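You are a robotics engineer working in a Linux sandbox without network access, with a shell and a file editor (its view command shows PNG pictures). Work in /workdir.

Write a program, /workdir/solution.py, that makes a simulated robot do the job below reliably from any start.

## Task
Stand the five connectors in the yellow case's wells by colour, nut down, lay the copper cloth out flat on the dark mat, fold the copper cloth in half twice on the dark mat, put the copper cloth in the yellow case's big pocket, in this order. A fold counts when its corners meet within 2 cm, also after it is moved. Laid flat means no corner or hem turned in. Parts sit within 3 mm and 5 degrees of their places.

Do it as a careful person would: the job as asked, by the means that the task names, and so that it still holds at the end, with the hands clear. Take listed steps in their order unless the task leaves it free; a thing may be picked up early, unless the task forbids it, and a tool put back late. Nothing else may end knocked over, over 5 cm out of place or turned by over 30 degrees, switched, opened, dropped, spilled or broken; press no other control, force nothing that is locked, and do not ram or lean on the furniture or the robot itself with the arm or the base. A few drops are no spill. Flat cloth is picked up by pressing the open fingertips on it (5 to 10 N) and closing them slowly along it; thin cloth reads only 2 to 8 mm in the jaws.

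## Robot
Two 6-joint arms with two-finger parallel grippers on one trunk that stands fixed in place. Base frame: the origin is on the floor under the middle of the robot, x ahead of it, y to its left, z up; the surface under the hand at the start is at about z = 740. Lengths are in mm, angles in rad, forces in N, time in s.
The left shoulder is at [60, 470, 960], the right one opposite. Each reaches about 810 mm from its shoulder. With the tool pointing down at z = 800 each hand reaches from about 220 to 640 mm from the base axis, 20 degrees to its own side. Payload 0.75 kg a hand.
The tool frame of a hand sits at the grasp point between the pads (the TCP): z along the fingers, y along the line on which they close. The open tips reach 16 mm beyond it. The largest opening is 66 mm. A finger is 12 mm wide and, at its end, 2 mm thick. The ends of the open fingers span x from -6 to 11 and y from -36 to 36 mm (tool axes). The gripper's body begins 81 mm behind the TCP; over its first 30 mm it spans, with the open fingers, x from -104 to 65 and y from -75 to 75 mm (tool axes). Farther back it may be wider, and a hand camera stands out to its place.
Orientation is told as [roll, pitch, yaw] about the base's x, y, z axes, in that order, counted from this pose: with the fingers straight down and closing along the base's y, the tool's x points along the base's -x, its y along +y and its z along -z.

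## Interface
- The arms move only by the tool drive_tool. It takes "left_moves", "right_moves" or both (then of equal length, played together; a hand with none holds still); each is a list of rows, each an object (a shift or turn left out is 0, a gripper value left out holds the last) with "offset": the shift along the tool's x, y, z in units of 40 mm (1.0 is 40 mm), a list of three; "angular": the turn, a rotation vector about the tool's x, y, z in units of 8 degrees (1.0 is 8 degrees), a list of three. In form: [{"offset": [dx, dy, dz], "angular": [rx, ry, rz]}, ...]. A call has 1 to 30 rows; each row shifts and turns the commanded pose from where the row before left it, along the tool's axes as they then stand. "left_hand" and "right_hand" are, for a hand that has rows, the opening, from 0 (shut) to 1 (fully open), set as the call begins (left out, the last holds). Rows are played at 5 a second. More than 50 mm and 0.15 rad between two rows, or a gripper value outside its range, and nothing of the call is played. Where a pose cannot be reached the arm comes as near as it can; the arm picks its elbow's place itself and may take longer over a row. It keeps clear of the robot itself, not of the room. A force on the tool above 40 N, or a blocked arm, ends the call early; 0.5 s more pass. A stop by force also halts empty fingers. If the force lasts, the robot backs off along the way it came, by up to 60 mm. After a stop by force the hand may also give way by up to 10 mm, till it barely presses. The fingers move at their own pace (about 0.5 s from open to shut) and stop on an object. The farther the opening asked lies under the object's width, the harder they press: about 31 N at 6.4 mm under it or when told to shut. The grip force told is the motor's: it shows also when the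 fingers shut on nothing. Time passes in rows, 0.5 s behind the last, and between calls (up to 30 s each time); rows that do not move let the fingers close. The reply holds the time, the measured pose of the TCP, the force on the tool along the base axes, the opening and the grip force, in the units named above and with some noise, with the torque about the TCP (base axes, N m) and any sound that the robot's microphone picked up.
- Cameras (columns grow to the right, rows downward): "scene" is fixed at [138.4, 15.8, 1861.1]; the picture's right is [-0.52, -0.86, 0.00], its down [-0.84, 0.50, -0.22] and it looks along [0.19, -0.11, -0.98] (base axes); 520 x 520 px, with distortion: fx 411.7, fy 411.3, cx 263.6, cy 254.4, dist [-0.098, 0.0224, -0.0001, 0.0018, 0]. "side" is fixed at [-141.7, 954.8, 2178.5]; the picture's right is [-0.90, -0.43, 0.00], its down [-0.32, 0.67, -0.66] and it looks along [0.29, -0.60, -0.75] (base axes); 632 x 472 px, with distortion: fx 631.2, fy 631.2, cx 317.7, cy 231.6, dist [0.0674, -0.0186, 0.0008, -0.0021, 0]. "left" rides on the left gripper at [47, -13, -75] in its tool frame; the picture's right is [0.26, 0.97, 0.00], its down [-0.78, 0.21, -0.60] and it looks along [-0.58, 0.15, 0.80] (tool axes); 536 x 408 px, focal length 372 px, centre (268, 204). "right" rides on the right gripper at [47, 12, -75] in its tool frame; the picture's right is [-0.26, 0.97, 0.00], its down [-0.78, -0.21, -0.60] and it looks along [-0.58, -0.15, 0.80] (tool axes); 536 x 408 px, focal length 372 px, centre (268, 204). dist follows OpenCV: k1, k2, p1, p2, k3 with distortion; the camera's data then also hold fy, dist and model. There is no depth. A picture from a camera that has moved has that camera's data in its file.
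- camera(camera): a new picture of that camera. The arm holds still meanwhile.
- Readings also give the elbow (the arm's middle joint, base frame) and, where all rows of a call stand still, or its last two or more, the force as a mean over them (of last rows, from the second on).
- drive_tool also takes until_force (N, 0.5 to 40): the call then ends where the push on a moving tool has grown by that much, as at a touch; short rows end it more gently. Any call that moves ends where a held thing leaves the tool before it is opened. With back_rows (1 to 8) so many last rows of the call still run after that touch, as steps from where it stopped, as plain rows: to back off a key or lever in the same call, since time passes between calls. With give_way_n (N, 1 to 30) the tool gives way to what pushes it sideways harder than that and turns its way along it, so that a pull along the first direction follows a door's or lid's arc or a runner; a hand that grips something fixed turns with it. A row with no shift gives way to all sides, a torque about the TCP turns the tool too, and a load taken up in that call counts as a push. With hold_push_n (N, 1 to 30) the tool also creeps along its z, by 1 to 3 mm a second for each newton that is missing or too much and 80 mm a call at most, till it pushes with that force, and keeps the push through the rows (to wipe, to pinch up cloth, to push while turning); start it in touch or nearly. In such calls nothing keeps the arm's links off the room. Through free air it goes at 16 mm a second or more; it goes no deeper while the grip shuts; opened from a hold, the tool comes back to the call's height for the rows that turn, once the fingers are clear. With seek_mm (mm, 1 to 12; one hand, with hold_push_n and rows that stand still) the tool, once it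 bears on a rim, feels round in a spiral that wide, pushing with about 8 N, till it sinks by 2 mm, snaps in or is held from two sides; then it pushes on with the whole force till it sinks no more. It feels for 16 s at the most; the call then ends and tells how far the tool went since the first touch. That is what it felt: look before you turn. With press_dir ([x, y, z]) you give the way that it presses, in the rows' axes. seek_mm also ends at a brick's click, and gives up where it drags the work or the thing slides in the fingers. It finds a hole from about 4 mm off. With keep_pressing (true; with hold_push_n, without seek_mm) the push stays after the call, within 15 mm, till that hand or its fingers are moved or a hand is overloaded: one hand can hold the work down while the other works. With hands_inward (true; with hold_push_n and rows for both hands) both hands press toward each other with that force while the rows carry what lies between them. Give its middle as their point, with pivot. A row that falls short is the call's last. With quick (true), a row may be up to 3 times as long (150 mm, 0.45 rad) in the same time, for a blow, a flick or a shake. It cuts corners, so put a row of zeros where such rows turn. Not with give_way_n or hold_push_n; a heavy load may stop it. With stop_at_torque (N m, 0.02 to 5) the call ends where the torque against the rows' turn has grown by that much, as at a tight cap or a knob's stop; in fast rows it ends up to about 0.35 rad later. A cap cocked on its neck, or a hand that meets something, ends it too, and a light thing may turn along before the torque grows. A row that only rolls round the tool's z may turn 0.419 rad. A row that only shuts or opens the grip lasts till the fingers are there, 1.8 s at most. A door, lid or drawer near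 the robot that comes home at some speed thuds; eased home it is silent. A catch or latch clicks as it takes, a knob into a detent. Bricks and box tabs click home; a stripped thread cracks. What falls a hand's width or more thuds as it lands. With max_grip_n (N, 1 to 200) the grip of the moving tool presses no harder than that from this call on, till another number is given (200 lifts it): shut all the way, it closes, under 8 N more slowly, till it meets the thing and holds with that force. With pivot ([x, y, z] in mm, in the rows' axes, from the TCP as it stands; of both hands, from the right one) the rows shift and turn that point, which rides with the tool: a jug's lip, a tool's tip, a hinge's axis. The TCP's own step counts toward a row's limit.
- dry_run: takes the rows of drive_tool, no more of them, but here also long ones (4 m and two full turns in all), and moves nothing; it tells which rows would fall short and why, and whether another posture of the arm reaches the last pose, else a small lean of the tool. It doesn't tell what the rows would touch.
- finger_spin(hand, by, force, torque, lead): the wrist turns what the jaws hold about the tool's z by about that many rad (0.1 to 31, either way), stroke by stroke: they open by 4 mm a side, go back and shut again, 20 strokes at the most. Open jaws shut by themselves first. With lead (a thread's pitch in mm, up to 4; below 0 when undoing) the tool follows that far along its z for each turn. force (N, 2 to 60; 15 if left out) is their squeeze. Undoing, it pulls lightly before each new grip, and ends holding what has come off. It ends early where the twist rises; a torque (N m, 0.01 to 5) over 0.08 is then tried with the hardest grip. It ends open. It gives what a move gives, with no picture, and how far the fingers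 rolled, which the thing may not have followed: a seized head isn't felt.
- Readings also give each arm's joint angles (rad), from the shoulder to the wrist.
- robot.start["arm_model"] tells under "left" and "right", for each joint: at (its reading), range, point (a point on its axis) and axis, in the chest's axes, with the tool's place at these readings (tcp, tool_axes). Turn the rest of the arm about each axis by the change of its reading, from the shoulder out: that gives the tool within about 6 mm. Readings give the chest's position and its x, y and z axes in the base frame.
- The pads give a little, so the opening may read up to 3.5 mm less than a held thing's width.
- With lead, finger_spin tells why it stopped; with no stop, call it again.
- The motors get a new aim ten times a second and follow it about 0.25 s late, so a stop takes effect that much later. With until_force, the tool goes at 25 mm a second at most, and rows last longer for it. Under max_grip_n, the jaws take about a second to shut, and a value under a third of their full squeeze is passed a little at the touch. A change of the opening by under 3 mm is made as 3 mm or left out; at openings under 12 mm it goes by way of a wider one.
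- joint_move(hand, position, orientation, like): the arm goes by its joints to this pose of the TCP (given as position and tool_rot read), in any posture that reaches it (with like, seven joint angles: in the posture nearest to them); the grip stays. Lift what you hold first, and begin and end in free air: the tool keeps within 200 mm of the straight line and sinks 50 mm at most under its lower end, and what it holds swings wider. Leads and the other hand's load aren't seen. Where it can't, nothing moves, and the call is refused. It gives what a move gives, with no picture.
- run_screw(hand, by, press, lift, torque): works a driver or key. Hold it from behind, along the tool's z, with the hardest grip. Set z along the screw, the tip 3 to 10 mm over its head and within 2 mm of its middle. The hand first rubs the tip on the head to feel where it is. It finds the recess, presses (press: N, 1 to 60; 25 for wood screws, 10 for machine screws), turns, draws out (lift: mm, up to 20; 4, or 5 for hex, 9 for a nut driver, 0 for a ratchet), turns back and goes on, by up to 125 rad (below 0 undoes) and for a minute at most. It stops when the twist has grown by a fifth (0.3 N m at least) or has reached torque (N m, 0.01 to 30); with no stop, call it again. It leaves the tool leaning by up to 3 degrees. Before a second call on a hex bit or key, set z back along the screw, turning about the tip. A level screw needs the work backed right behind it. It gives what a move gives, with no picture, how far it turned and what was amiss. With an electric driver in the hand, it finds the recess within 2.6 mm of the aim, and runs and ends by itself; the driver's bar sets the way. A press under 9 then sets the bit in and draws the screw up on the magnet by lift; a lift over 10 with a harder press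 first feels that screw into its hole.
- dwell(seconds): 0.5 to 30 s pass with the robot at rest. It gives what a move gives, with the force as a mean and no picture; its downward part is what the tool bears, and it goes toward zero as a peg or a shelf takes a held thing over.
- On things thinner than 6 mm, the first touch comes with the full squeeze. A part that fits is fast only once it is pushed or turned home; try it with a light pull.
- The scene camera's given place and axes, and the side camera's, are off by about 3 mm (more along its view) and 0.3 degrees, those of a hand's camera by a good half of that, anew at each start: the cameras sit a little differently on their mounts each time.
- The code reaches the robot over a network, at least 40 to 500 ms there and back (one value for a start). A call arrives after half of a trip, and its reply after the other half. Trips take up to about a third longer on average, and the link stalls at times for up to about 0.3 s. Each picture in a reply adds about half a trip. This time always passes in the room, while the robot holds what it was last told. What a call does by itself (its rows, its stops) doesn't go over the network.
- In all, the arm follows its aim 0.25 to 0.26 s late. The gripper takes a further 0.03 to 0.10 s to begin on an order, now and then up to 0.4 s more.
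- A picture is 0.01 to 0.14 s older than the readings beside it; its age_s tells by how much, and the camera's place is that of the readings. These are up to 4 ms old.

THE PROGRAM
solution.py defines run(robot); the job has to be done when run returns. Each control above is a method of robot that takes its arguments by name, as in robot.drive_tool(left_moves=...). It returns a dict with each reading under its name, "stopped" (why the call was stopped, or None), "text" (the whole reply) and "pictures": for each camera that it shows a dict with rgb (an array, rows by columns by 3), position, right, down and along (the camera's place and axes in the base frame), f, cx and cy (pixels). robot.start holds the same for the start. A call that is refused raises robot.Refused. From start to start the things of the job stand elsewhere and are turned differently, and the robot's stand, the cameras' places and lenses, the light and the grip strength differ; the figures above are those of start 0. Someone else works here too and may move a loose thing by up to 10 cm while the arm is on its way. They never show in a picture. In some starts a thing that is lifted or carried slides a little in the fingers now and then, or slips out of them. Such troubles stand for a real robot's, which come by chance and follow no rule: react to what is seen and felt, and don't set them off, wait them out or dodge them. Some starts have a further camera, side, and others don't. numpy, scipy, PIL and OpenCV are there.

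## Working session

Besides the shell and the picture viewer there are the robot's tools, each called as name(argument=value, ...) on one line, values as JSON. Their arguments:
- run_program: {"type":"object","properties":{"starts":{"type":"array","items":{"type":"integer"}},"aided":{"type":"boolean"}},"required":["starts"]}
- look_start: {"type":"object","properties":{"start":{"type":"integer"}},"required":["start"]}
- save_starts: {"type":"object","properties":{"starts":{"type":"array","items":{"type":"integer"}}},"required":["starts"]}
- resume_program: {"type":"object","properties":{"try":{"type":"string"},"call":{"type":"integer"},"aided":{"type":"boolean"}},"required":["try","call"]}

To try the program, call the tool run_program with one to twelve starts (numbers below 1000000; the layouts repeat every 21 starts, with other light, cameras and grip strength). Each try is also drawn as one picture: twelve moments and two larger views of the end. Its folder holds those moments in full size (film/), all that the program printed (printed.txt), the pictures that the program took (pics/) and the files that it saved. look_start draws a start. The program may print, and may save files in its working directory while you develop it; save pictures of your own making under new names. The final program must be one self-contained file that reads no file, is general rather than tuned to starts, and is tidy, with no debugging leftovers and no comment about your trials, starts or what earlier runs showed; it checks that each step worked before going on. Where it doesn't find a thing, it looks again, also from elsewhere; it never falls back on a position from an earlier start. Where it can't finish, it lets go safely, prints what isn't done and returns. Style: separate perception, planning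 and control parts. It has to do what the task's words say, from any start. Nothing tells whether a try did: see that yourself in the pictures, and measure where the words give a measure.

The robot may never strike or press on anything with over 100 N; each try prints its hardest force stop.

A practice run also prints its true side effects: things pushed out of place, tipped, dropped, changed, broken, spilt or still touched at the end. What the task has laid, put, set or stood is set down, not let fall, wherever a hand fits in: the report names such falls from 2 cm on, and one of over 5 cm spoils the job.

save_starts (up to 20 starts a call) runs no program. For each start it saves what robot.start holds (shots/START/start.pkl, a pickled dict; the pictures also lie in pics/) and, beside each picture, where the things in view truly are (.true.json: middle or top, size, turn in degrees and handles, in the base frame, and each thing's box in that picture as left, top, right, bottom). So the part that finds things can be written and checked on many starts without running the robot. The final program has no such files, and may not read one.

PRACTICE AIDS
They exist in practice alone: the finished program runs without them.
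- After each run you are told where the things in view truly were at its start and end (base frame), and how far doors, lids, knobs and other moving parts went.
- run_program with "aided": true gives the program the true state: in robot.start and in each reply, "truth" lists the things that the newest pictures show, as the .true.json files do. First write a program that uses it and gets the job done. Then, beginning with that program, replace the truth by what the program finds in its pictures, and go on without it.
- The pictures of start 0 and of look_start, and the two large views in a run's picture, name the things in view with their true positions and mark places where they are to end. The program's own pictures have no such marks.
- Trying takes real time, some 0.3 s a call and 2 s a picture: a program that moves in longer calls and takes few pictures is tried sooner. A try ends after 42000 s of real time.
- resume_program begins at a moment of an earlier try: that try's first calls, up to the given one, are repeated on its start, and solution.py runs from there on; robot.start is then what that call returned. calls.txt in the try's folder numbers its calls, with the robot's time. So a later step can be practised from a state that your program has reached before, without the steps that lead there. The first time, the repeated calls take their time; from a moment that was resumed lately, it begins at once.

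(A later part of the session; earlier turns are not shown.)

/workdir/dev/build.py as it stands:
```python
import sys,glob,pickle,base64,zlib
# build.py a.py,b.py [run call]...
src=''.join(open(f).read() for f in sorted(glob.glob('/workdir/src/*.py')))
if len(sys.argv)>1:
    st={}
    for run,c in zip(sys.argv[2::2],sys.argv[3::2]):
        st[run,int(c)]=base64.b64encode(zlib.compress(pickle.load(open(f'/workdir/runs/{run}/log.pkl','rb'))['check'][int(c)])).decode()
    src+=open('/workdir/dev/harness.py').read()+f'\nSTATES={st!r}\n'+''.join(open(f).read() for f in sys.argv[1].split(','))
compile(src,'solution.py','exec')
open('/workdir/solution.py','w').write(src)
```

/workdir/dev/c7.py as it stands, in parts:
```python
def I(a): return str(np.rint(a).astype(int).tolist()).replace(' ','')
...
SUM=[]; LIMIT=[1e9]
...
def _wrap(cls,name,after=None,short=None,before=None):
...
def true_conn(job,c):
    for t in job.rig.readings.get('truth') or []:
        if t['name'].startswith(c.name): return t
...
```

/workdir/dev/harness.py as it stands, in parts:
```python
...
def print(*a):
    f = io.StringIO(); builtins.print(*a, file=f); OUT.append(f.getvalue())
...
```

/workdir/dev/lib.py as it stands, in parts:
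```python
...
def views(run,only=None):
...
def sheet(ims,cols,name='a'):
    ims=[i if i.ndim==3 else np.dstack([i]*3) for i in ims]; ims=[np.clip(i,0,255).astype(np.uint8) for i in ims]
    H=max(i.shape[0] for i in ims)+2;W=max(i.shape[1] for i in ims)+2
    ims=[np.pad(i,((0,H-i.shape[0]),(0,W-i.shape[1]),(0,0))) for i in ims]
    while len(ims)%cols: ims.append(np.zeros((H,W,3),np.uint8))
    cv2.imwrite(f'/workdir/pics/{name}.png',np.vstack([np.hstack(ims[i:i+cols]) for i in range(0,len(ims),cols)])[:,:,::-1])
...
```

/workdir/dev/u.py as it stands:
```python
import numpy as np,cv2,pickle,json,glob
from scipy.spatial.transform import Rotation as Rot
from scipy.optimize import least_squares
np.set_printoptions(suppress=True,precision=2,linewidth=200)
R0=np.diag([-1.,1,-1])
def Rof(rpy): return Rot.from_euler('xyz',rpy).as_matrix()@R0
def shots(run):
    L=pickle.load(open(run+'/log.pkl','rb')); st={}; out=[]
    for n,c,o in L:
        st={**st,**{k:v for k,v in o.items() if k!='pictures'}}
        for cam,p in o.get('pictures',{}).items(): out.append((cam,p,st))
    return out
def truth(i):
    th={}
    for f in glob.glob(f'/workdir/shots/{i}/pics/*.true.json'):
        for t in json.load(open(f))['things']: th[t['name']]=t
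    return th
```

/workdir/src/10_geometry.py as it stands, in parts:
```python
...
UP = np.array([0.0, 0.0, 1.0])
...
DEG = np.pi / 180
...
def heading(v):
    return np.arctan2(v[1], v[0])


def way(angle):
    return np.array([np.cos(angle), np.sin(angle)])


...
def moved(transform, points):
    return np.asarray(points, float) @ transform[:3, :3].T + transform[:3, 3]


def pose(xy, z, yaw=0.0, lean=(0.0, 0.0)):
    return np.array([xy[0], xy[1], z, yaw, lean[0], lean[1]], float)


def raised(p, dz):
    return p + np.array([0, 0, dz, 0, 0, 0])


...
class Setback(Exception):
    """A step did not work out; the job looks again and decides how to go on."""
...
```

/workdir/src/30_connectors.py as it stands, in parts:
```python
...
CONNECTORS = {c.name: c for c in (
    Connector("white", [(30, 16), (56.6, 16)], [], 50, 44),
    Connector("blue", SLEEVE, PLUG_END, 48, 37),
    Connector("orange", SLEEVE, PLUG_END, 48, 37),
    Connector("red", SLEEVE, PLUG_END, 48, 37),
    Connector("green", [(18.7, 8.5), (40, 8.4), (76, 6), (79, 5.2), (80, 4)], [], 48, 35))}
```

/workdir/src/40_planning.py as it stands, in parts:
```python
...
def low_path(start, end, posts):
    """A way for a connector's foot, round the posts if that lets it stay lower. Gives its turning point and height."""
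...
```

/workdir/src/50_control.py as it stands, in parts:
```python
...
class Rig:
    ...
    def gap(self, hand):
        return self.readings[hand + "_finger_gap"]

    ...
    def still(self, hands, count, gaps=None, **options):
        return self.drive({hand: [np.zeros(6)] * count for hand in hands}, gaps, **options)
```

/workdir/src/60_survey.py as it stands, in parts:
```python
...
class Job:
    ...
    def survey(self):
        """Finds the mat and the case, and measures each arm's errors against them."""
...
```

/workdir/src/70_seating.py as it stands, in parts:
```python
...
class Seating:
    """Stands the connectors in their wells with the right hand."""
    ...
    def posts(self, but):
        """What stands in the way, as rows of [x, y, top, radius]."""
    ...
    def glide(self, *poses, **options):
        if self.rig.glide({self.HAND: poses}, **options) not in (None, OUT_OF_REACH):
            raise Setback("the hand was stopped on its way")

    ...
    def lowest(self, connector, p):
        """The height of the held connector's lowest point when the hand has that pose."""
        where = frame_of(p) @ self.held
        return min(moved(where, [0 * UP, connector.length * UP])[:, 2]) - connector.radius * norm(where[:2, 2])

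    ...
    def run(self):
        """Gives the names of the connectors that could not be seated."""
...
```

```bash
cd /workdir/dev; cat > e71.py <<'EOF'

def conn_truth(job):
    return ' '.join('%s%s/%s'%(t['name'][0],I(t['centre']),t.get('tilt')) for t in job.rig.readings.get('truth') or [] if t['name'].split()[0] in CONNECTORS)
def _rnd(self,r,*a): print('      true',conn_truth(self.job))
_wrap(Seating,'look_round',_rnd)
def _spot(self,r,c): t=true_conn(self.job,c); print('   [%d] spot'%NCALL[0],I(moved(r,c.length/2*UP)),'up' if r[2,2]>.9 else int(heading(-r[:2,2])/DEG),'%.2f'%self.loose[c.name][1],t and (t['centre'],t['tilt']))
_wrap(Seating,'spot',_spot)
def _rec(self,c): print('   [%d] recover held'%NCALL[0],self.held is not None,'gap',self.rig.gap('right'),'at',I(self.rig.pose('right')[:3]))
_wrap(Seating,'recover',before=_rec)
DROPS={}; RNG=[None]
_sc=Seating.carry
def carry(self,c,goal):
    if DROPS.pop(c.name,0):
        now=self.rig.pose('right'); rng=RNG[0]; f=rng.uniform(0,1)
        via,height=low_path(now[:2],goal[:2],self.posts(c)); start,end=(raised(p,height-self.lowest(c,p)) for p in (now,goal))
        mid=np.r_[via,(start+end)[2:]/2]; p=start+2*f*(mid-start) if f<.5 else mid+(2*f-1)*(end-mid)
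        self.glide(raised(start,6),pace=12)
        if f>.5: self.glide(mid,pace=20)
        p[4:]+=0.25*way(rng.uniform(1.6,4.7)); self.glide(p,pace=20)
        self.rig.still(['right'],3,gaps={'right':2*c.radius+12}); self.rig.still(['right'],2,gaps={'right':0}); SUM.append('X'); print('   [%d] DROPPED'%NCALL[0],I(p[:3]))
        raise Setback('dropped')
    _sc(self,c,goal)
Seating.carry=carry
def experiment(job):
    LIMIT[0]=900
    RNG[0]=np.random.default_rng(int(abs(job.rig.readings['right_position'][1])*1000+abs(job.rig.readings['left_position'][0])*10))
    for n in RNG[0].permutation(list(CONNECTORS))[:3]: DROPS[str(n)]=1
    try:
        job.survey(); print('mat',job.mat,'case',job.case)
        SUM.append('END%s'%Seating(job).run())
    except TimeUp: SUM.append('TIME')
    finally: builtins.print(*SUM,'t%d'%job.rig.readings['clock'])
EOF
python3 build.py c7.py,c8.py,e71.py; python3 lint.py
```

```text
unused local a set_tone
unused local b set_tone
unused local along box
unused local pixels best_camera_turn
unused local normals best_camera_turn
unused local ring silhouette
unused local well find
unused local stations __init__
unused local box corners
unused local middles side_middles
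unused local cloth __init__
unused local pivot holding_poses
unused local chest __init__
unused local height descend
unused local bearing put_in
unused local inward locate
unused local shift let_go
unused local turns let_go
unused local height let_go
unused local corner open_out
unused local half lay_triangle
unused local middle lay_triangle
unused local middle lay_by_edge
unused local shift over
unused local half halve
attrs? set()
long lines 0 of 2658
```

run_program(starts=[176,177,178,179,180,181,182,183,184,185,186,187], aided=true)

```text
start 176: the program ran to its end; ended at 596 s after 349 calls; force stops 0; side effects: none; picture: runs/073_start176/film.png
truly, at the start (base frame, mm): red attenuator middle [316.0, -553.0, 768.0], turned 145.0 degrees; orange attenuator middle [228.0, -382.0, 768.0], turned -102.0 degrees; blue attenuator middle [251.0, -270.0, 768.0], turned -72.0 degrees; white finned load middle [248.0, -507.0, 769.0], turned -63.0 degrees; green stub aerial middle [252.0, -315.0, 780.0], turned -121.0 degrees; copper cloth middle [384.0, 288.0, 761.0], its own corners [[430.0, 375.0, 753.0], [382.0, 299.0, 741.0], [318.0, 186.0, 741.0], [440.0, 307.0, 748.0]], 20% lying open; dark mat top [430.0, -30.0, 742.0], turned -90.0 degrees; yellow case's big pocket top [465.0, -375.0, 744.0], turned -90.0 degrees; yellow case middle [435.0, -375.0, 757.0], turned -90.0 degrees
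truly, at the end (base frame, mm): red attenuator middle [321.0, -290.0, 778.0], turned 143.0 degrees; orange attenuator middle [321.0, -332.0, 778.0], turned -68.0 degrees; blue attenuator middle [320.0, -373.0, 778.0], turned -72.0 degrees; white finned load middle [260.0, -464.0, 756.0], turned -16.0 degrees; green stub aerial middle [320.0, -463.0, 790.0], turned 115.0 degrees; copper cloth middle [384.0, 288.0, 761.0], its own corners [[430.0, 375.0, 753.0], [382.0, 299.0, 741.0], [318.0, 186.0, 741.0], [440.0, 307.0, 748.0]], 20% lying open; dark mat top [430.0, -30.0, 742.0], turned -90.0 degrees; yellow case's big pocket top [464.0, -375.0, 744.0], turned -90.0 degrees; yellow case middle [434.0, -375.0, 757.0], turned -90.0 degrees
sw X ! sb so X ! sr sg X ! uw ! uo do do so ug dg dg sg uw ! uw ! uw ! uw ! END['white'] t596

start 177: the program ran to its end; ended at 919 s after 419 calls; force stops 1, the hardest at 51 N; side effects: kit pad blue on the floor; picture: runs/073_start177/film.png
truly, at the start (base frame, mm): red attenuator middle [290.0, -597.0, 768.0], turned -3.0 degrees; orange attenuator middle [230.0, -367.0, 768.0], turned 110.0 degrees; blue attenuator middle [242.0, -275.0, 768.0], turned -104.0 degrees; white finned load middle [339.0, -549.0, 769.0], turned -81.0 degrees; green stub aerial middle [232.0, -323.0, 780.0], turned -105.0 degrees; copper cloth middle [467.0, 310.0, 759.0], its own corners [[514.0, 401.0, 744.0], [465.0, 325.0, 741.0], [407.0, 205.0, 741.0], [538.0, 373.0, 741.0]], 23% lying open; dark mat top [430.0, -30.0, 742.0], turned -90.0 degrees; yellow case's big pocket top [465.0, -375.0, 744.0], turned -90.0 degrees; yellow case middle [435.0, -375.0, 757.0], turned -90.0 degrees
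truly, at the end (base frame, mm): red attenuator middle [511.0, -140.0, 770.0], turned 58.0 degrees; orange attenuator middle [393.0, -109.0, 770.0], turned -143.0 degrees; blue attenuator middle [-534.0, -338.0, 10.0], turned -59.0 degrees; white finned load middle [326.0, -372.0, 786.0], turned 171.0 degrees; green stub aerial middle [276.0, -385.0, 749.0], turned 8.0 degrees; copper cloth middle [467.0, 310.0, 759.0], its own corners [[514.0, 401.0, 744.0], [465.0, 325.0, 741.0], [407.0, 205.0, 741.0], [538.0, 373.0, 741.0]], 23% lying open; dark mat top [430.0, -30.0, 742.0], turned -90.0 degrees; yellow case's big pocket top [470.0, -374.0, 744.0], turned -90.0 degrees; yellow case middle [439.0, -374.0, 757.0], turned -90.0 degrees
sw X ! dw ! sb ! so ! do sr X ! dr ug ! uw ! so ! do TIME t918

start 178: the program ran to its end; ended at 900 s after 473 calls; force stops 0; side effects: kit stub on the floor; picture: runs/073_start178/film.png
truly, at the start (base frame, mm): red attenuator middle [260.0, -394.0, 768.0], turned -94.0 degrees; orange attenuator middle [312.0, -530.0, 768.0], turned 177.0 degrees; blue attenuator middle [238.0, -268.0, 768.0], turned -89.0 degrees; white finned load middle [295.0, -595.0, 769.0], turned 68.0 degrees; green stub aerial middle [258.0, -349.0, 780.0], turned -85.0 degrees; copper cloth middle [457.0, 287.0, 759.0], its own corners [[515.0, 366.0, 754.0], [463.0, 298.0, 741.0], [391.0, 174.0, 743.0], [511.0, 325.0, 747.0]], 21% lying open; dark mat top [430.0, -30.0, 742.0], turned -90.0 degrees; yellow case's big pocket top [465.0, -375.0, 744.0], turned -90.0 degrees; yellow case middle [435.0, -375.0, 757.0], turned -90.0 degrees; leaflet middle [764.0, -211.0, 873.0], turned -89.0 degrees
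truly, at the end (base frame, mm): red attenuator middle [510.0, -141.0, 770.0], turned -165.0 degrees; orange attenuator middle [323.0, -332.0, 778.0], turned -120.0 degrees; blue attenuator middle [394.0, -13.0, 752.0], turned 50.0 degrees; white finned load middle [323.0, -420.0, 779.0], turned 66.0 degrees; green stub aerial middle [-72.0, -408.0, 9.0], turned 121.0 degrees; copper cloth middle [457.0, 287.0, 759.0], its own corners [[515.0, 366.0, 754.0], [463.0, 298.0, 741.0], [391.0, 174.0, 743.0], [511.0, 325.0, 747.0]], 21% lying open; dark mat top [430.0, -30.0, 742.0], turned -90.0 degrees; yellow case's big pocket top [466.0, -375.0, 744.0], turned -90.0 degrees; yellow case middle [436.0, -375.0, 757.0], turned -90.0 degrees; leaflet middle [764.0, -211.0, 873.0], turned -89.0 degrees
sw sb X ! so ! do sr X ! sg X ! ub db ! so ur dr ! ub db ! ur dr dr TIME t900

start 179: the program ran to its end; ended at 725 s after 390 calls; force stops 0; side effects: none; picture: runs/073_start179/film.png
truly, at the start (base frame, mm): red attenuator middle [337.0, -535.0, 768.0], turned -47.0 degrees; orange attenuator middle [243.0, -434.0, 768.0], turned 10.0 degrees; blue attenuator middle [241.0, -276.0, 768.0], turned -82.0 degrees; white finned load middle [252.0, -500.0, 769.0], turned -94.0 degrees; green stub aerial middle [251.0, -335.0, 780.0], turned -102.0 degrees; copper cloth middle [482.0, 248.0, 759.0], its own corners [[527.0, 341.0, 746.0], [482.0, 265.0, 741.0], [417.0, 141.0, 743.0], [543.0, 295.0, 741.0]], 22% lying open; dark mat top [430.0, -30.0, 742.0], turned -90.0 degrees; yellow case's big pocket top [465.0, -375.0, 744.0], turned -90.0 degrees; yellow case middle [435.0, -375.0, 757.0], turned -90.0 degrees
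truly, at the end (base frame, mm): red attenuator middle [322.0, -289.0, 778.0], turned -164.0 degrees; orange attenuator middle [258.0, -450.0, 750.0], turned -13.0 degrees; blue attenuator middle [321.0, -384.0, 791.0], turned -22.0 degrees; white finned load middle [321.0, -419.0, 779.0], turned -95.0 degrees; green stub aerial middle [321.0, -461.0, 790.0], turned -45.0 degrees; copper cloth middle [482.0, 248.0, 759.0], its own corners [[527.0, 341.0, 746.0], [482.0, 265.0, 741.0], [417.0, 141.0, 743.0], [543.0, 295.0, 741.0]], 22% lying open; dark mat top [430.0, -30.0, 742.0], turned -90.0 degrees; yellow case's big pocket top [465.0, -375.0, 744.0], turned -90.0 degrees; yellow case middle [434.0, -375.0, 757.0], turned -90.0 degrees
sw sb X ! so X ! sr X ! sg ur dr dr sr END['blue', 'orange'] t724

start 180: the program ran to its end; ended at 1118 s after 601 calls; force stops 0; side effects: kit stub on the floor; picture: runs/073_start180/film.png
truly, at the start (base frame, mm): red attenuator middle [469.0, -589.0, 768.0], turned -82.0 degrees; orange attenuator middle [304.0, -462.0, 768.0], turned -127.0 degrees; blue attenuator middle [280.0, -304.0, 768.0], turned -98.0 degrees; white finned load middle [301.0, -533.0, 769.0], turned 56.0 degrees; green stub aerial middle [291.0, -406.0, 780.0], turned -31.0 degrees; copper cloth middle [393.0, 267.0, 758.0], its own corners [[489.0, 307.0, 744.0], [394.0, 281.0, 741.0], [291.0, 200.0, 741.0], [455.0, 246.0, 741.0]], 21% lying open; dark mat top [480.0, -30.0, 742.0], turned -90.0 degrees; yellow case's big pocket top [515.0, -375.0, 744.0], turned -90.0 degrees; yellow case middle [485.0, -375.0, 757.0], turned -90.0 degrees
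truly, at the end (base frame, mm): red attenuator middle [372.0, -292.0, 778.0], turned -81.0 degrees; orange attenuator middle [449.0, 17.0, 770.0], turned -123.0 degrees; blue attenuator middle [373.0, -374.0, 778.0], turned -140.0 degrees; white finned load middle [372.0, -421.0, 779.0], turned 56.0 degrees; green stub aerial middle [131.0, -318.0, 9.0], turned -11.0 degrees; copper cloth middle [393.0, 267.0, 758.0], its own corners [[489.0, 307.0, 744.0], [394.0, 281.0, 741.0], [291.0, 200.0, 741.0], [455.0, 246.0, 741.0]], 21% lying open; dark mat top [480.0, -30.0, 742.0], turned -90.0 degrees; yellow case's big pocket top [516.0, -376.0, 744.0], turned -90.0 degrees; yellow case middle [485.0, -376.0, 757.0], turned -90.0 degrees
sw sb X ! so X ! sr ub db ! uo do do so ! ub db db sb uo ! uo ! so ! uo ! END['green', 'orange'] t1118

start 181: the program ran to its end; ended at 774 s after 384 calls; force stops 0; side effects: none; picture: runs/073_start181/film.png
truly, at the start (base frame, mm): red attenuator middle [382.0, -639.0, 768.0], turned 45.0 degrees; orange attenuator middle [238.0, -474.0, 768.0], turned -115.0 degrees; blue attenuator middle [255.0, -267.0, 768.0], turned -92.0 degrees; white finned load middle [406.0, -537.0, 769.0], turned 21.0 degrees; green stub aerial middle [242.0, -375.0, 780.0], turned -101.0 degrees; copper cloth middle [429.0, 324.0, 758.0], its own corners [[467.0, 413.0, 741.0], [422.0, 338.0, 741.0], [369.0, 225.0, 741.0], [512.0, 362.0, 742.0]], 22% lying open; dark mat top [430.0, -30.0, 742.0], turned -90.0 degrees; yellow case's big pocket top [465.0, -375.0, 744.0], turned -90.0 degrees; yellow case middle [435.0, -375.0, 757.0], turned -90.0 degrees
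truly, at the end (base frame, mm): red attenuator middle [325.0, -290.0, 778.0], turned 43.0 degrees; orange attenuator middle [403.0, -345.0, 754.0], turned -162.0 degrees; blue attenuator middle [325.0, -371.0, 778.0], turned -94.0 degrees; white finned load middle [324.0, -419.0, 779.0], turned -43.0 degrees; green stub aerial middle [324.0, -461.0, 790.0], turned -16.0 degrees; copper cloth middle [429.0, 324.0, 758.0], its own corners [[467.0, 413.0, 741.0], [422.0, 338.0, 741.0], [369.0, 225.0, 741.0], [512.0, 362.0, 742.0]], 22% lying open; dark mat top [430.0, -30.0, 742.0], turned -90.0 degrees; yellow case's big pocket top [468.0, -375.0, 744.0], turned -90.0 degrees; yellow case middle [437.0, -375.0, 757.0], turned -90.0 degrees
sw X ! sb so X ! sr sg X ! dg sw sg ! END['orange'] t773

start 182: the program ran to its end; ended at 654 s after 363 calls; force stops 0; side effects: none; picture: runs/073_start182/film.png
truly, at the start (base frame, mm): red attenuator middle [244.0, -377.0, 768.0], turned -74.0 degrees; orange attenuator middle [248.0, -592.0, 768.0], turned -97.0 degrees; blue attenuator middle [243.0, -326.0, 768.0], turned -105.0 degrees; white finned load middle [352.0, -581.0, 769.0], turned -120.0 degrees; green stub aerial middle [245.0, -510.0, 780.0], turned 135.0 degrees; copper cloth middle [427.0, 292.0, 763.0], its own corners [[503.0, 345.0, 752.0], [426.0, 291.0, 741.0], [346.0, 194.0, 741.0], [490.0, 332.0, 756.0]], 19% lying open; dark mat top [430.0, -80.0, 742.0], turned -90.0 degrees; yellow case's big pocket top [465.0, -425.0, 744.0], turned -90.0 degrees; yellow case middle [435.0, -425.0, 757.0], turned -90.0 degrees
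truly, at the end (base frame, mm): red attenuator middle [322.0, -337.0, 778.0], turned 5.0 degrees; orange attenuator middle [322.0, -378.0, 778.0], turned -98.0 degrees; blue attenuator middle [322.0, -419.0, 778.0], turned -15.0 degrees; white finned load middle [322.0, -466.0, 779.0], turned -119.0 degrees; green stub aerial middle [322.0, -510.0, 790.0], turned 92.0 degrees; copper cloth middle [427.0, 292.0, 763.0], its own corners [[503.0, 345.0, 752.0], [426.0, 291.0, 741.0], [346.0, 194.0, 741.0], [490.0, 332.0, 756.0]], 19% lying open; dark mat top [430.0, -80.0, 742.0], turned -90.0 degrees; yellow case's big pocket top [466.0, -423.0, 744.0], turned -90.0 degrees; yellow case middle [435.0, -423.0, 757.0], turned -90.0 degrees; leaflet middle [760.0, -242.0, 873.0], turned -89.0 degrees
sw sb X ! db so sr X ! dr sg X ! sb sr ! ug dg dg sg sr END[] t653

start 183: the program ran to its end; ended at 928 s after 441 calls; force stops 0; side effects: none; picture: runs/073_start183/film.png
truly, at the start (base frame, mm): red attenuator middle [328.0, -551.0, 768.0], turned 80.0 degrees; orange attenuator middle [241.0, -596.0, 768.0], turned 32.0 degrees; blue attenuator middle [259.0, -270.0, 768.0], turned 103.0 degrees; white finned load middle [235.0, -507.0, 769.0], turned -177.0 degrees; green stub aerial middle [228.0, -436.0, 780.0], turned -93.0 degrees; copper cloth middle [465.0, 301.0, 760.0], its own corners [[540.0, 359.0, 752.0], [464.0, 313.0, 741.0], [378.0, 220.0, 741.0], [533.0, 325.0, 741.0]], 19% lying open; dark mat top [430.0, -30.0, 742.0], turned -90.0 degrees; yellow case's big pocket top [465.0, -375.0, 744.0], turned -90.0 degrees; yellow case middle [435.0, -375.0, 757.0], turned -90.0 degrees
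truly, at the end (base frame, mm): red attenuator middle [337.0, -312.0, 800.0], turned 82.0 degrees; orange attenuator middle [258.0, -438.0, 750.0], turned -180.0 degrees; blue attenuator middle [322.0, -372.0, 778.0], turned 104.0 degrees; white finned load middle [402.0, -113.0, 758.0], turned 59.0 degrees; green stub aerial middle [213.0, -384.0, 749.0], turned 41.0 degrees; copper cloth middle [465.0, 301.0, 760.0], its own corners [[540.0, 359.0, 752.0], [464.0, 313.0, 741.0], [378.0, 220.0, 741.0], [533.0, 325.0, 741.0]], 19% lying open; dark mat top [430.0, -30.0, 742.0], turned -90.0 degrees; yellow case's big pocket top [465.0, -376.0, 744.0], turned -90.0 degrees; yellow case middle [435.0, -375.0, 757.0], turned -90.0 degrees
sw X ! sb so X ! sr X ! sg ! uw dw ! sg ! uw ! ur ! TIME t927

start 184: the program ran to its end; ended at 1060 s after 575 calls; force stops 0; side effects: kit pad red on the floor; picture: runs/073_start184/film.png
truly, at the start (base frame, mm): red attenuator middle [294.0, -475.0, 768.0], turned -116.0 degrees; orange attenuator middle [305.0, -538.0, 768.0], turned 105.0 degrees; blue attenuator middle [309.0, -394.0, 768.0], turned 92.0 degrees; white finned load middle [421.0, -603.0, 769.0], turned -90.0 degrees; green stub aerial middle [362.0, -641.0, 780.0], turned 141.0 degrees; copper cloth middle [434.0, 265.0, 760.0], its own corners [[520.0, 312.0, 750.0], [436.0, 271.0, 741.0], [339.0, 178.0, 741.0], [493.0, 280.0, 748.0]], 19% lying open; dark mat top [480.0, -80.0, 742.0], turned -90.0 degrees; yellow case's big pocket top [515.0, -425.0, 744.0], turned -90.0 degrees; yellow case middle [485.0, -425.0, 757.0], turned -90.0 degrees
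truly, at the end (base frame, mm): red attenuator middle [-609.0, -541.0, 10.0], turned 95.0 degrees; orange attenuator middle [374.0, -381.0, 778.0], turned -147.0 degrees; blue attenuator middle [374.0, -421.0, 778.0], turned -173.0 degrees; white finned load middle [452.0, -170.0, 758.0], turned -124.0 degrees; green stub aerial middle [376.0, -511.0, 790.0], turned 100.0 degrees; copper cloth middle [434.0, 265.0, 760.0], its own corners [[520.0, 312.0, 750.0], [436.0, 271.0, 741.0], [339.0, 178.0, 741.0], [493.0, 280.0, 748.0]], 19% lying open; dark mat top [480.0, -80.0, 742.0], turned -90.0 degrees; yellow case's big pocket top [518.0, -423.0, 744.0], turned -89.0 degrees; yellow case middle [487.0, -423.0, 757.0], turned -89.0 degrees
sw X ! sb X ! so sr X ! sg uw dw ! ub db db sb uw ! uw ! uw ! uw ! END['red', 'white'] t1060

start 185: the program ran to its end; ended at 802 s after 437 calls; force stops 0; side effects: none; picture: runs/073_start185/film.png
truly, at the start (base frame, mm): red attenuator middle [238.0, -486.0, 768.0], turned 147.0 degrees; orange attenuator middle [244.0, -547.0, 768.0], turned 110.0 degrees; blue attenuator middle [258.0, -327.0, 768.0], turned -118.0 degrees; white finned load middle [318.0, -577.0, 769.0], turned -95.0 degrees; green stub aerial middle [233.0, -383.0, 780.0], turned -77.0 degrees; copper cloth middle [446.0, 258.0, 759.0], its own corners [[481.0, 358.0, 755.0], [448.0, 267.0, 741.0], [406.0, 142.0, 741.0], [494.0, 312.0, 741.0]], 19% lying open; dark mat top [430.0, -80.0, 742.0], turned -90.0 degrees; yellow case's big pocket top [465.0, -425.0, 744.0], turned -90.0 degrees; yellow case middle [435.0, -425.0, 757.0], turned -90.0 degrees
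truly, at the end (base frame, mm): red attenuator middle [322.0, -339.0, 778.0], turned 147.0 degrees; orange attenuator middle [263.0, -549.0, 750.0], turned 34.0 degrees; blue attenuator middle [322.0, -421.0, 778.0], turned -119.0 degrees; white finned load middle [409.0, -171.0, 758.0], turned 74.0 degrees; green stub aerial middle [322.0, -511.0, 790.0], turned -77.0 degrees; copper cloth middle [446.0, 258.0, 759.0], its own corners [[481.0, 358.0, 755.0], [448.0, 267.0, 741.0], [406.0, 142.0, 741.0], [494.0, 312.0, 741.0]], 19% lying open; dark mat top [430.0, -80.0, 742.0], turned -90.0 degrees; yellow case's big pocket top [465.0, -425.0, 744.0], turned -90.0 degrees; yellow case middle [435.0, -425.0, 757.0], turned -90.0 degrees
sw X ! sb so X ! sr sg X ! uw dw ! uo ! sg uw ! uo ! uw ! uo ! uw ! uo ! uw ! uo ! END['orange', 'white'] t801

start 186: the program ran to its end; ended at 758 s after 358 calls; force stops 0; side effects: kit stub on the floor; picture: runs/073_start186/film.png
truly, at the start (base frame, mm): red attenuator middle [328.0, -505.0, 768.0], turned 9.0 degrees; orange attenuator middle [275.0, -492.0, 768.0], turned 2.0 degrees; blue attenuator middle [241.0, -216.0, 768.0], turned -95.0 degrees; white finned load middle [422.0, -517.0, 769.0], turned 180.0 degrees; green stub aerial middle [250.0, -301.0, 780.0], turned 70.0 degrees; copper cloth middle [376.0, 341.0, 760.0], its own corners [[441.0, 421.0, 741.0], [361.0, 351.0, 741.0], [284.0, 285.0, 741.0], [455.0, 353.0, 741.0]], 21% lying open; dark mat top [430.0, 20.0, 742.0], turned -90.0 degrees; yellow case's big pocket top [465.0, -325.0, 744.0], turned -90.0 degrees; yellow case middle [435.0, -325.0, 757.0], turned -90.0 degrees; leaflet middle [772.0, -65.0,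 873.0], turned -89.0 degrees
truly, at the end (base frame, mm): red attenuator middle [323.0, -241.0, 778.0], turned 21.0 degrees; orange attenuator middle [323.0, -282.0, 778.0], turned 4.0 degrees; blue attenuator middle [323.0, -323.0, 778.0], turned -39.0 degrees; white finned load middle [323.0, -370.0, 779.0], turned -177.0 degrees; green stub aerial middle [131.0, -503.0, 9.0], turned -180.0 degrees; copper cloth middle [376.0, 341.0, 760.0], its own corners [[441.0, 421.0, 741.0], [361.0, 351.0, 741.0], [284.0, 285.0, 741.0], [455.0, 353.0, 741.0]], 21% lying open; dark mat top [430.0, 20.0, 742.0], turned -90.0 degrees; yellow case's big pocket top [466.0, -325.0, 744.0], turned -90.0 degrees; yellow case middle [436.0, -325.0, 757.0], turned -90.0 degrees
sw sb X ! so sr X ! sg X ! ub db db sb sr END['green'] t757

start 187: the program ran to its end; ended at 653 s after 414 calls; force stops 0; side effects: none; picture: runs/073_start187/film.png
truly, at the start (base frame, mm): red attenuator middle [233.0, -478.0, 768.0], turned 39.0 degrees; orange attenuator middle [247.0, -398.0, 768.0], turned -79.0 degrees; blue attenuator middle [223.0, -313.0, 768.0], turned -94.0 degrees; white finned load middle [383.0, -555.0, 769.0], turned 66.0 degrees; green stub aerial middle [242.0, -560.0, 780.0], turned 35.0 degrees; copper cloth middle [353.0, 261.0, 761.0], its own corners [[437.0, 315.0, 753.0], [353.0, 275.0, 741.0], [264.0, 173.0, 743.0], [426.0, 274.0, 741.0]], 18% lying open; dark mat top [430.0, -30.0, 742.0], turned -90.0 degrees; yellow case's big pocket top [465.0, -375.0, 744.0], turned -90.0 degrees; yellow case middle [435.0, -375.0, 757.0], turned -90.0 degrees
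truly, at the end (base frame, mm): red attenuator middle [322.0, -290.0, 778.0], turned 168.0 degrees; orange attenuator middle [321.0, -331.0, 778.0], turned -15.0 degrees; blue attenuator middle [321.0, -372.0, 778.0], turned -93.0 degrees; white finned load middle [322.0, -419.0, 779.0], turned 59.0 degrees; green stub aerial middle [322.0, -463.0, 790.0], turned 156.0 degrees; copper cloth middle [353.0, 261.0, 761.0], its own corners [[437.0, 315.0, 753.0], [353.0, 275.0, 741.0], [264.0, 173.0, 743.0], [426.0, 274.0, 741.0]], 18% lying open; dark mat top [430.0, -30.0, 742.0], turned -90.0 degrees; yellow case's big pocket top [465.0, -375.0, 744.0], turned -90.0 degrees; yellow case middle [435.0, -375.0, 757.0], turned -90.0 degrees
sw X ! sb so sr ! sg X ! sw ! ur dr dr sr ug dg dg sg sw END[] t652
```

```bash
cd /workdir/runs; for s in 176 184 185; do echo == $s; grep -v 'text:' 073_start$s/log.txt | grep -E 'STAND_UP|SETBACK|SET_DOWN|spot|picked|stopped|loose|true ' | awk '/STAND_UP/{f=1} f' | sed 's/stopped in row//; s/; the commanded.*//' | cut -c1-175 | head -48; done
```

```text
== 176
[159] STAND_UP t=267 white
   [161] spot [260,-464,755] -106 0.81 ([260.0, -464.0, 756.0], 90)
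   [164] SETBACK the white connector is not where it was
   [170] loose {'green': ('[294,-427,781]', -170, 0.89), 'orange': ('[283,-327,752]', 33, 0.78), 'white': ('[255,-494,751]', -103, 0.76)} seated ['blue', 'red']
      true r[321,-290,778]/0 o[257,-343,750]/90 b[321,-373,778]/0 w[260,-464,756]/90 g[332,-420,782]/91
[170] STAND_UP t=291 orange
   [172] spot [259,-343,750] 32 0.84 ([257.0, -343.0, 750.0], 90)
   [175] spot [258,-343,751] 32 0.82 ([257.0, -343.0, 750.0], 90)
   [180] picked [249,-346,758] [34,0,0] gap 19.0 held [-37.4,-0.9,7.6]
[180] SET_DOWN t=310 orange False
   [191] spot [410,-115,752] -15 0.62 ([406.0, -114.0, 752.0], 90)
   [194] spot [409,-115,752] -15 0.62 ([406.0, -114.0, 752.0], 90)
   [199] picked [390,-109,760] [-15,45,-12] gap 18.7 held [-26.6,-0.6,40.7]
[199] SET_DOWN t=341 orange True
   [211] spot [395,-112,771] up 0.91 ([392.0, -111.0, 770.0], 0)
   [214] spot [395,-112,770] up 0.90 ([392.0, -111.0, 770.0], 0)
   [219] picked [393,-113,788] [47,0,-1] gap 18.5 held [-2.9,0.1,45.9]
[235] STAND_UP t=396 green
   [237] spot [333,-420,782] -171 0.88 ([332.0, -419.0, 782.0], 91)
   [240] spot [333,-420,782] -171 0.77 ([332.0, -419.0, 782.0], 91)
   [245] picked [329,-421,793] [9,6,1] gap 15.4 held [37.1,0.5,6.4]
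[245] SET_DOWN t=413 green False
   [256] spot [387,-103,753] -29 0.84 ([386.0, -104.0, 751.0], 93)
   [258] spot [386,-102,753] -30 0.86 ([386.0, -104.0, 751.0], 93)
   [261] spot [385,-101,753] -30 0.86 ([386.0, -104.0, 751.0], 93)
   [266] picked [380,-97,761] [-30,41,-23] gap 15.4 held [-26.6,-0.1,39.3]
[266] SET_DOWN t=451 green True
   [277] spot [396,-113,782] up 1.00 ([394.0, -112.0, 782.0], 0)
   [279] spot [396,-113,782] up 0.97 ([394.0, -112.0, 782.0], 0)
   [282] spot [397,-113,782] up 0.98 ([394.0, -112.0, 782.0], 0)
   [287] picked [398,-112,791] [47,0,0] gap 15.4 held [2.2,0.1,48.5]
[304] STAND_UP t=510 white
   [306] spot [260,-466,754] -105 0.70 ([260.0, -464.0, 756.0], 90)
   [309] SETBACK the white connector is not where it was
   [317] loose {'white': ('[254,-490,751]', -104, 0.83)} seated ['blue', 'green', 'orange', 'red']
      true r[321,-290,778]/0 o[321,-332,778]/0 b[320,-373,778]/0 w[260,-464,756]/90 g[320,-463,790]/0
[317] STAND_UP t=533 white
   [319] spot [261,-463,756] -105 0.58 ([260.0, -464.0, 756.0], 90)
   [322] SETBACK the white connector is not where it was
   [330] loose {'white': ('[254,-490,751]', -104, 0.85)} seated ['blue', 'green', 'orange', 'red']
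      true r[321,-290,778]/0 o[321,-332,778]/0 b[320,-373,778]/0 w[260,-464,756]/90 g[320,-463,790]/0
[330] STAND_UP t=557 white
   [332] spot [261,-462,756] -105 0.57 ([260.0, -464.0, 756.0], 90)
   [335] SETBACK the white connector is not where it was
   [341] loose {'white': ('[252,-490,760]', -109, 0.78)} seated ['blue', 'green', 'orange', 'red']
      true r[321,-290,778]/0 o[321,-332,778]/0 b[320,-373,778]/0 w[260,-464,756]/90 g[320,-463,790]/0
[341] STAND_UP t=578 white
   [343] SETBACK the white connector is not where it was
== 184
[228] STAND_UP t=396 white
   [230] spot [369,-442,788] -90 0.75 ([372.0, -439.0, 789.0], 99)
   [233] spot [369,-443,791] -90 0.62 ([372.0, -439.0, 789.0], 99)
   [238] picked [366,-427,795] [92,-11,-6] gap 30.7 held [44.3,2.9,2.3]
[238] SET_DOWN t=412 white False
   [249] SETBACK the white connector is not where it was
   [286] loose {'blue': ('[223,-398,749]', -171, 0.57), 'white': ('[474,-187,753]', -31, 0.83)} seated ['green', 'orange']
      true r[-609,-541,10]/90 o[372,-381,778]/0 b[256,-392,750]/90 w[452,-170,758]/90 g[373,-512,790]/0
[286] STAND_UP t=509 blue
   [288] spot [253,-394,749] -170 0.75 ([256.0, -392.0, 750.0], 90)
   [291] spot [252,-394,750] -170 0.72 ([256.0, -392.0, 750.0], 90)
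   [296] picked [260,-394,758] [8,0,0] gap 18.6 held [35.4,-1.0,9.3]
[296] SET_DOWN t=526 blue False
   [307] spot [444,-39,754] -16 0.87 ([449.0, -38.0, 752.0], 90)
   [310] spot [445,-39,753] -16 0.91 ([449.0, -38.0, 752.0], 90)
   [315] picked [425,-32,761] [-15,45,-12] gap 18.6 held [-27.6,-1.1,41.1]
[315] SET_DOWN t=559 blue True
   [327] spot [438,-34,772] up 0.99 ([443.0, -32.0, 770.0], 0)
   [330] spot [437,-35,770] up 0.99 ([443.0, -32.0, 770.0], 0)
   [335] picked [436,-36,788] [49,0,0] gap 17.1 held [-1.5,0.0,46.3]
[353] STAND_UP t=636 white
   [355] SETBACK the white connector is not where it was
   [392] loose {'white': ('[474,-187,753]', -31, 0.82)} seated ['blue', 'green', 'orange']
      true r[-609,-541,10]/90 o[374,-381,778]/0 b[374,-421,778]/0 w[452,-170,758]/90 g[376,-511,790]/0
[392] STAND_UP t=711 white
   [394] SETBACK the white connector is not where it was
   [431] loose {'white': ('[474,-187,753]', -31, 0.8)} seated ['blue', 'green', 'orange']
      true r[-609,-541,10]/90 o[374,-381,778]/0 b[374,-421,778]/0 w[452,-170,758]/90 g[376,-511,790]/0
[431] STAND_UP t=784 white
   [433] SETBACK the white connector is not where it was
   [470] loose {'white': ('[474,-188,753]', -31, 0.85)} seated ['blue', 'green', 'orange']
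      true r[-609,-541,10]/90 o[374,-381,778]/0 b[374,-421,778]/0 w[452,-170,758]/90 g[376,-511,790]/0
[470] STAND_UP t=860 white
   [472] SETBACK the white connector is not where it was
   [509] loose {'white': ('[474,-187,753]', -30, 0.85)} seated ['blue', 'green', 'orange']
      true r[-609,-541,10]/90 o[374,-381,778]/0 b[374,-421,778]/0 w[452,-170,758]/90 g[376,-511,790]/0
   [542] loose {'white': ('[474,-188,753]', -31, 0.82)} seated ['blue', 'green', 'orange']
      true r[-609,-541,10]/90 o[374,-381,778]/0 b[374,-421,778]/0 w[452,-170,758]/90 g[376,-511,790]/0
   [575] loose {'white': ('[474,-187,753]', -30, 0.82)} seated ['blue', 'green', 'orange']
      true r[-609,-541,10]/90 o[374,-381,778]/0 b[374,-421,778]/0 w[452,-170,758]/90 g[376,-511,790]/0
== 185
[208] STAND_UP t=352 white
   [210] spot [293,-672,753] -94 0.79 ([296.0, -670.0, 756.0], 90)
   [213] spot [293,-671,754] -95 0.81 ([296.0, -670.0, 756.0], 90)
   [218] picked [293,-657,757] [-92,0,0] gap 29.6 held [-42.3,-2.6,5.6]
[218] SET_DOWN t=371 white False
   [229] SETBACK the white connector is not where it was
   [243] loose {'green': ('[266,-450,740]', 'up', 0.98), 'orange': ('[245,-525,750]', 123, 0.87), 'white': ('[437,-173,754]', -10, 0.77)} seated ['blue', 'red']
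      true r[322,-339,778]/0 o[263,-549,750]/90 b[322,-421,778]/0 w[409,-171,758]/90 g[268,-450,780]/0
[243] STAND_UP t=423 orange
   [245] SETBACK the orange connector is not where it was
   [261] loose {'green': ('[265,-450,740]', 'up', 1.0), 'orange': ('[245,-525,749]', 123, 0.88), 'white': ('[438,-176,755]', -12, 0.82)} seated ['blue', 'red']
      true r[322,-339,778]/0 o[263,-549,750]/90 b[322,-421,778]/0 w[409,-171,758]/90 g[268,-450,780]/0
   [263] spot [266,-450,780] up 0.97 ([268.0, -450.0, 780.0], 0)
   [266] spot [266,-450,780] up 0.98 ([268.0, -450.0, 780.0], 0)
   [271] picked [266,-450,788] [1,0,0] gap 15.3 held [0.3,0.0,47.7]
[287] STAND_UP t=502 white
   [289] spot [408,-171,759] -16 0.91 ([409.0, -171.0, 758.0], 90)
   [292] SETBACK the white connector is not where it was
   [308] loose {'orange': ('[245,-525,750]', 123, 0.88), 'white': ('[438,-176,755]', -12, 0.85)} seated ['blue', 'green', 'red']
      true r[322,-339,778]/0 o[263,-549,750]/90 b[322,-421,778]/0 w[409,-171,758]/90 g[322,-511,790]/0
[308] STAND_UP t=542 orange
   [310] SETBACK the orange connector is not where it was
   [326] loose {'orange': ('[245,-525,750]', 123, 0.86), 'white': ('[438,-176,755]', -12, 0.84)} seated ['blue', 'green', 'red']
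      true r[322,-339,778]/0 o[263,-549,750]/90 b[322,-421,778]/0 w[409,-171,758]/90 g[322,-511,790]/0
[326] STAND_UP t=578 white
   [328] spot [408,-171,759] -16 0.88 ([409.0, -171.0, 758.0], 90)
   [331] SETBACK the white connector is not where it was
   [347] loose {'orange': ('[245,-525,750]', 123, 0.87), 'white': ('[439,-175,754]', -11, 0.86)} seated ['blue', 'green', 'red']
      true r[322,-339,778]/0 o[263,-549,750]/90 b[322,-421,778]/0 w[409,-171,758]/90 g[322,-511,790]/0
[347] STAND_UP t=619 orange
   [349] SETBACK the orange connector is not where it was
   [363] loose {'orange': ('[245,-525,750]', 123, 0.88), 'white': ('[437,-173,755]', -10, 0.78)} seated ['blue', 'green', 'red']
      true r[322,-339,778]/0 o[263,-549,750]/90 b[322,-421,778]/0 w[409,-171,758]/90 g[322,-511,790]/0
[363] STAND_UP t=651 white
   [365] spot [408,-171,759] -16 0.91 ([409.0, -171.0, 758.0], 90)
   [368] SETBACK the white connector is not where it was
   [382] loose {'orange': ('[245,-525,750]', 123, 0.85), 'white': ('[438,-172,754]', -10, 0.73)} seated ['blue', 'green', 'red']
      true r[322,-339,778]/0 o[263,-549,750]/90 b[322,-421,778]/0 w[409,-171,758]/90 g[322,-511,790]/0
[382] STAND_UP t=689 orange
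   [384] SETBACK the orange connector is not where it was
   [400] loose {'orange': ('[245,-525,750]', 123, 0.88), 'white': ('[438,-175,754]', -11, 0.86)} seated ['blue', 'green', 'red']
      true r[322,-339,778]/0 o[263,-549,750]/90 b[322,-421,778]/0 w[409,-171,758]/90 g[322,-511,790]/0
[400] STAND_UP t=727 white
   [402] spot [407,-171,760] -15 0.90 ([409.0, -171.0, 758.0], 90)
   [405] SETBACK the white connector is not where it was
   [419] loose {'orange': ('[245,-525,750]', 123, 0.91), 'white': ('[438,-172,754]', -9, 0.79)} seated ['blue', 'green', 'red']
      true r[322,-339,778]/0 o[263,-549,750]/90 b[322,-421,778]/0 w[409,-171,758]/90 g[322,-511,790]/0
[419] STAND_UP t=763 orange
```

```bash
cd /workdir/dev; cat > t101.py <<'EOF'
from lib import *
ims=[]
pal=np.array([[60,60,90],[120,80,40],[220,200,0],[255,0,0],[255,128,0],[0,0,255],[0,200,0],[190,100,60],[255,255,255],[0,0,0],[0,0,0]])
for a in sys.argv[1:]:
    s,call=map(int,a.split(':'))
    v=views('073_start%d'%s,lambda d:d['call']==call)[0]
    im=np.ascontiguousarray(np.clip(v.rgb*1.3,0,255).astype(np.uint8)); cv2.putText(im,a,(5,20),0,.6,(255,255,0),2); ims.append(im)
sheet(ims,3)
EOF
python3 t101.py 176:164 176:343 184:249 184:355 185:229 185:245 185:292 185:289 176:161
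```

```text
(no output)
```

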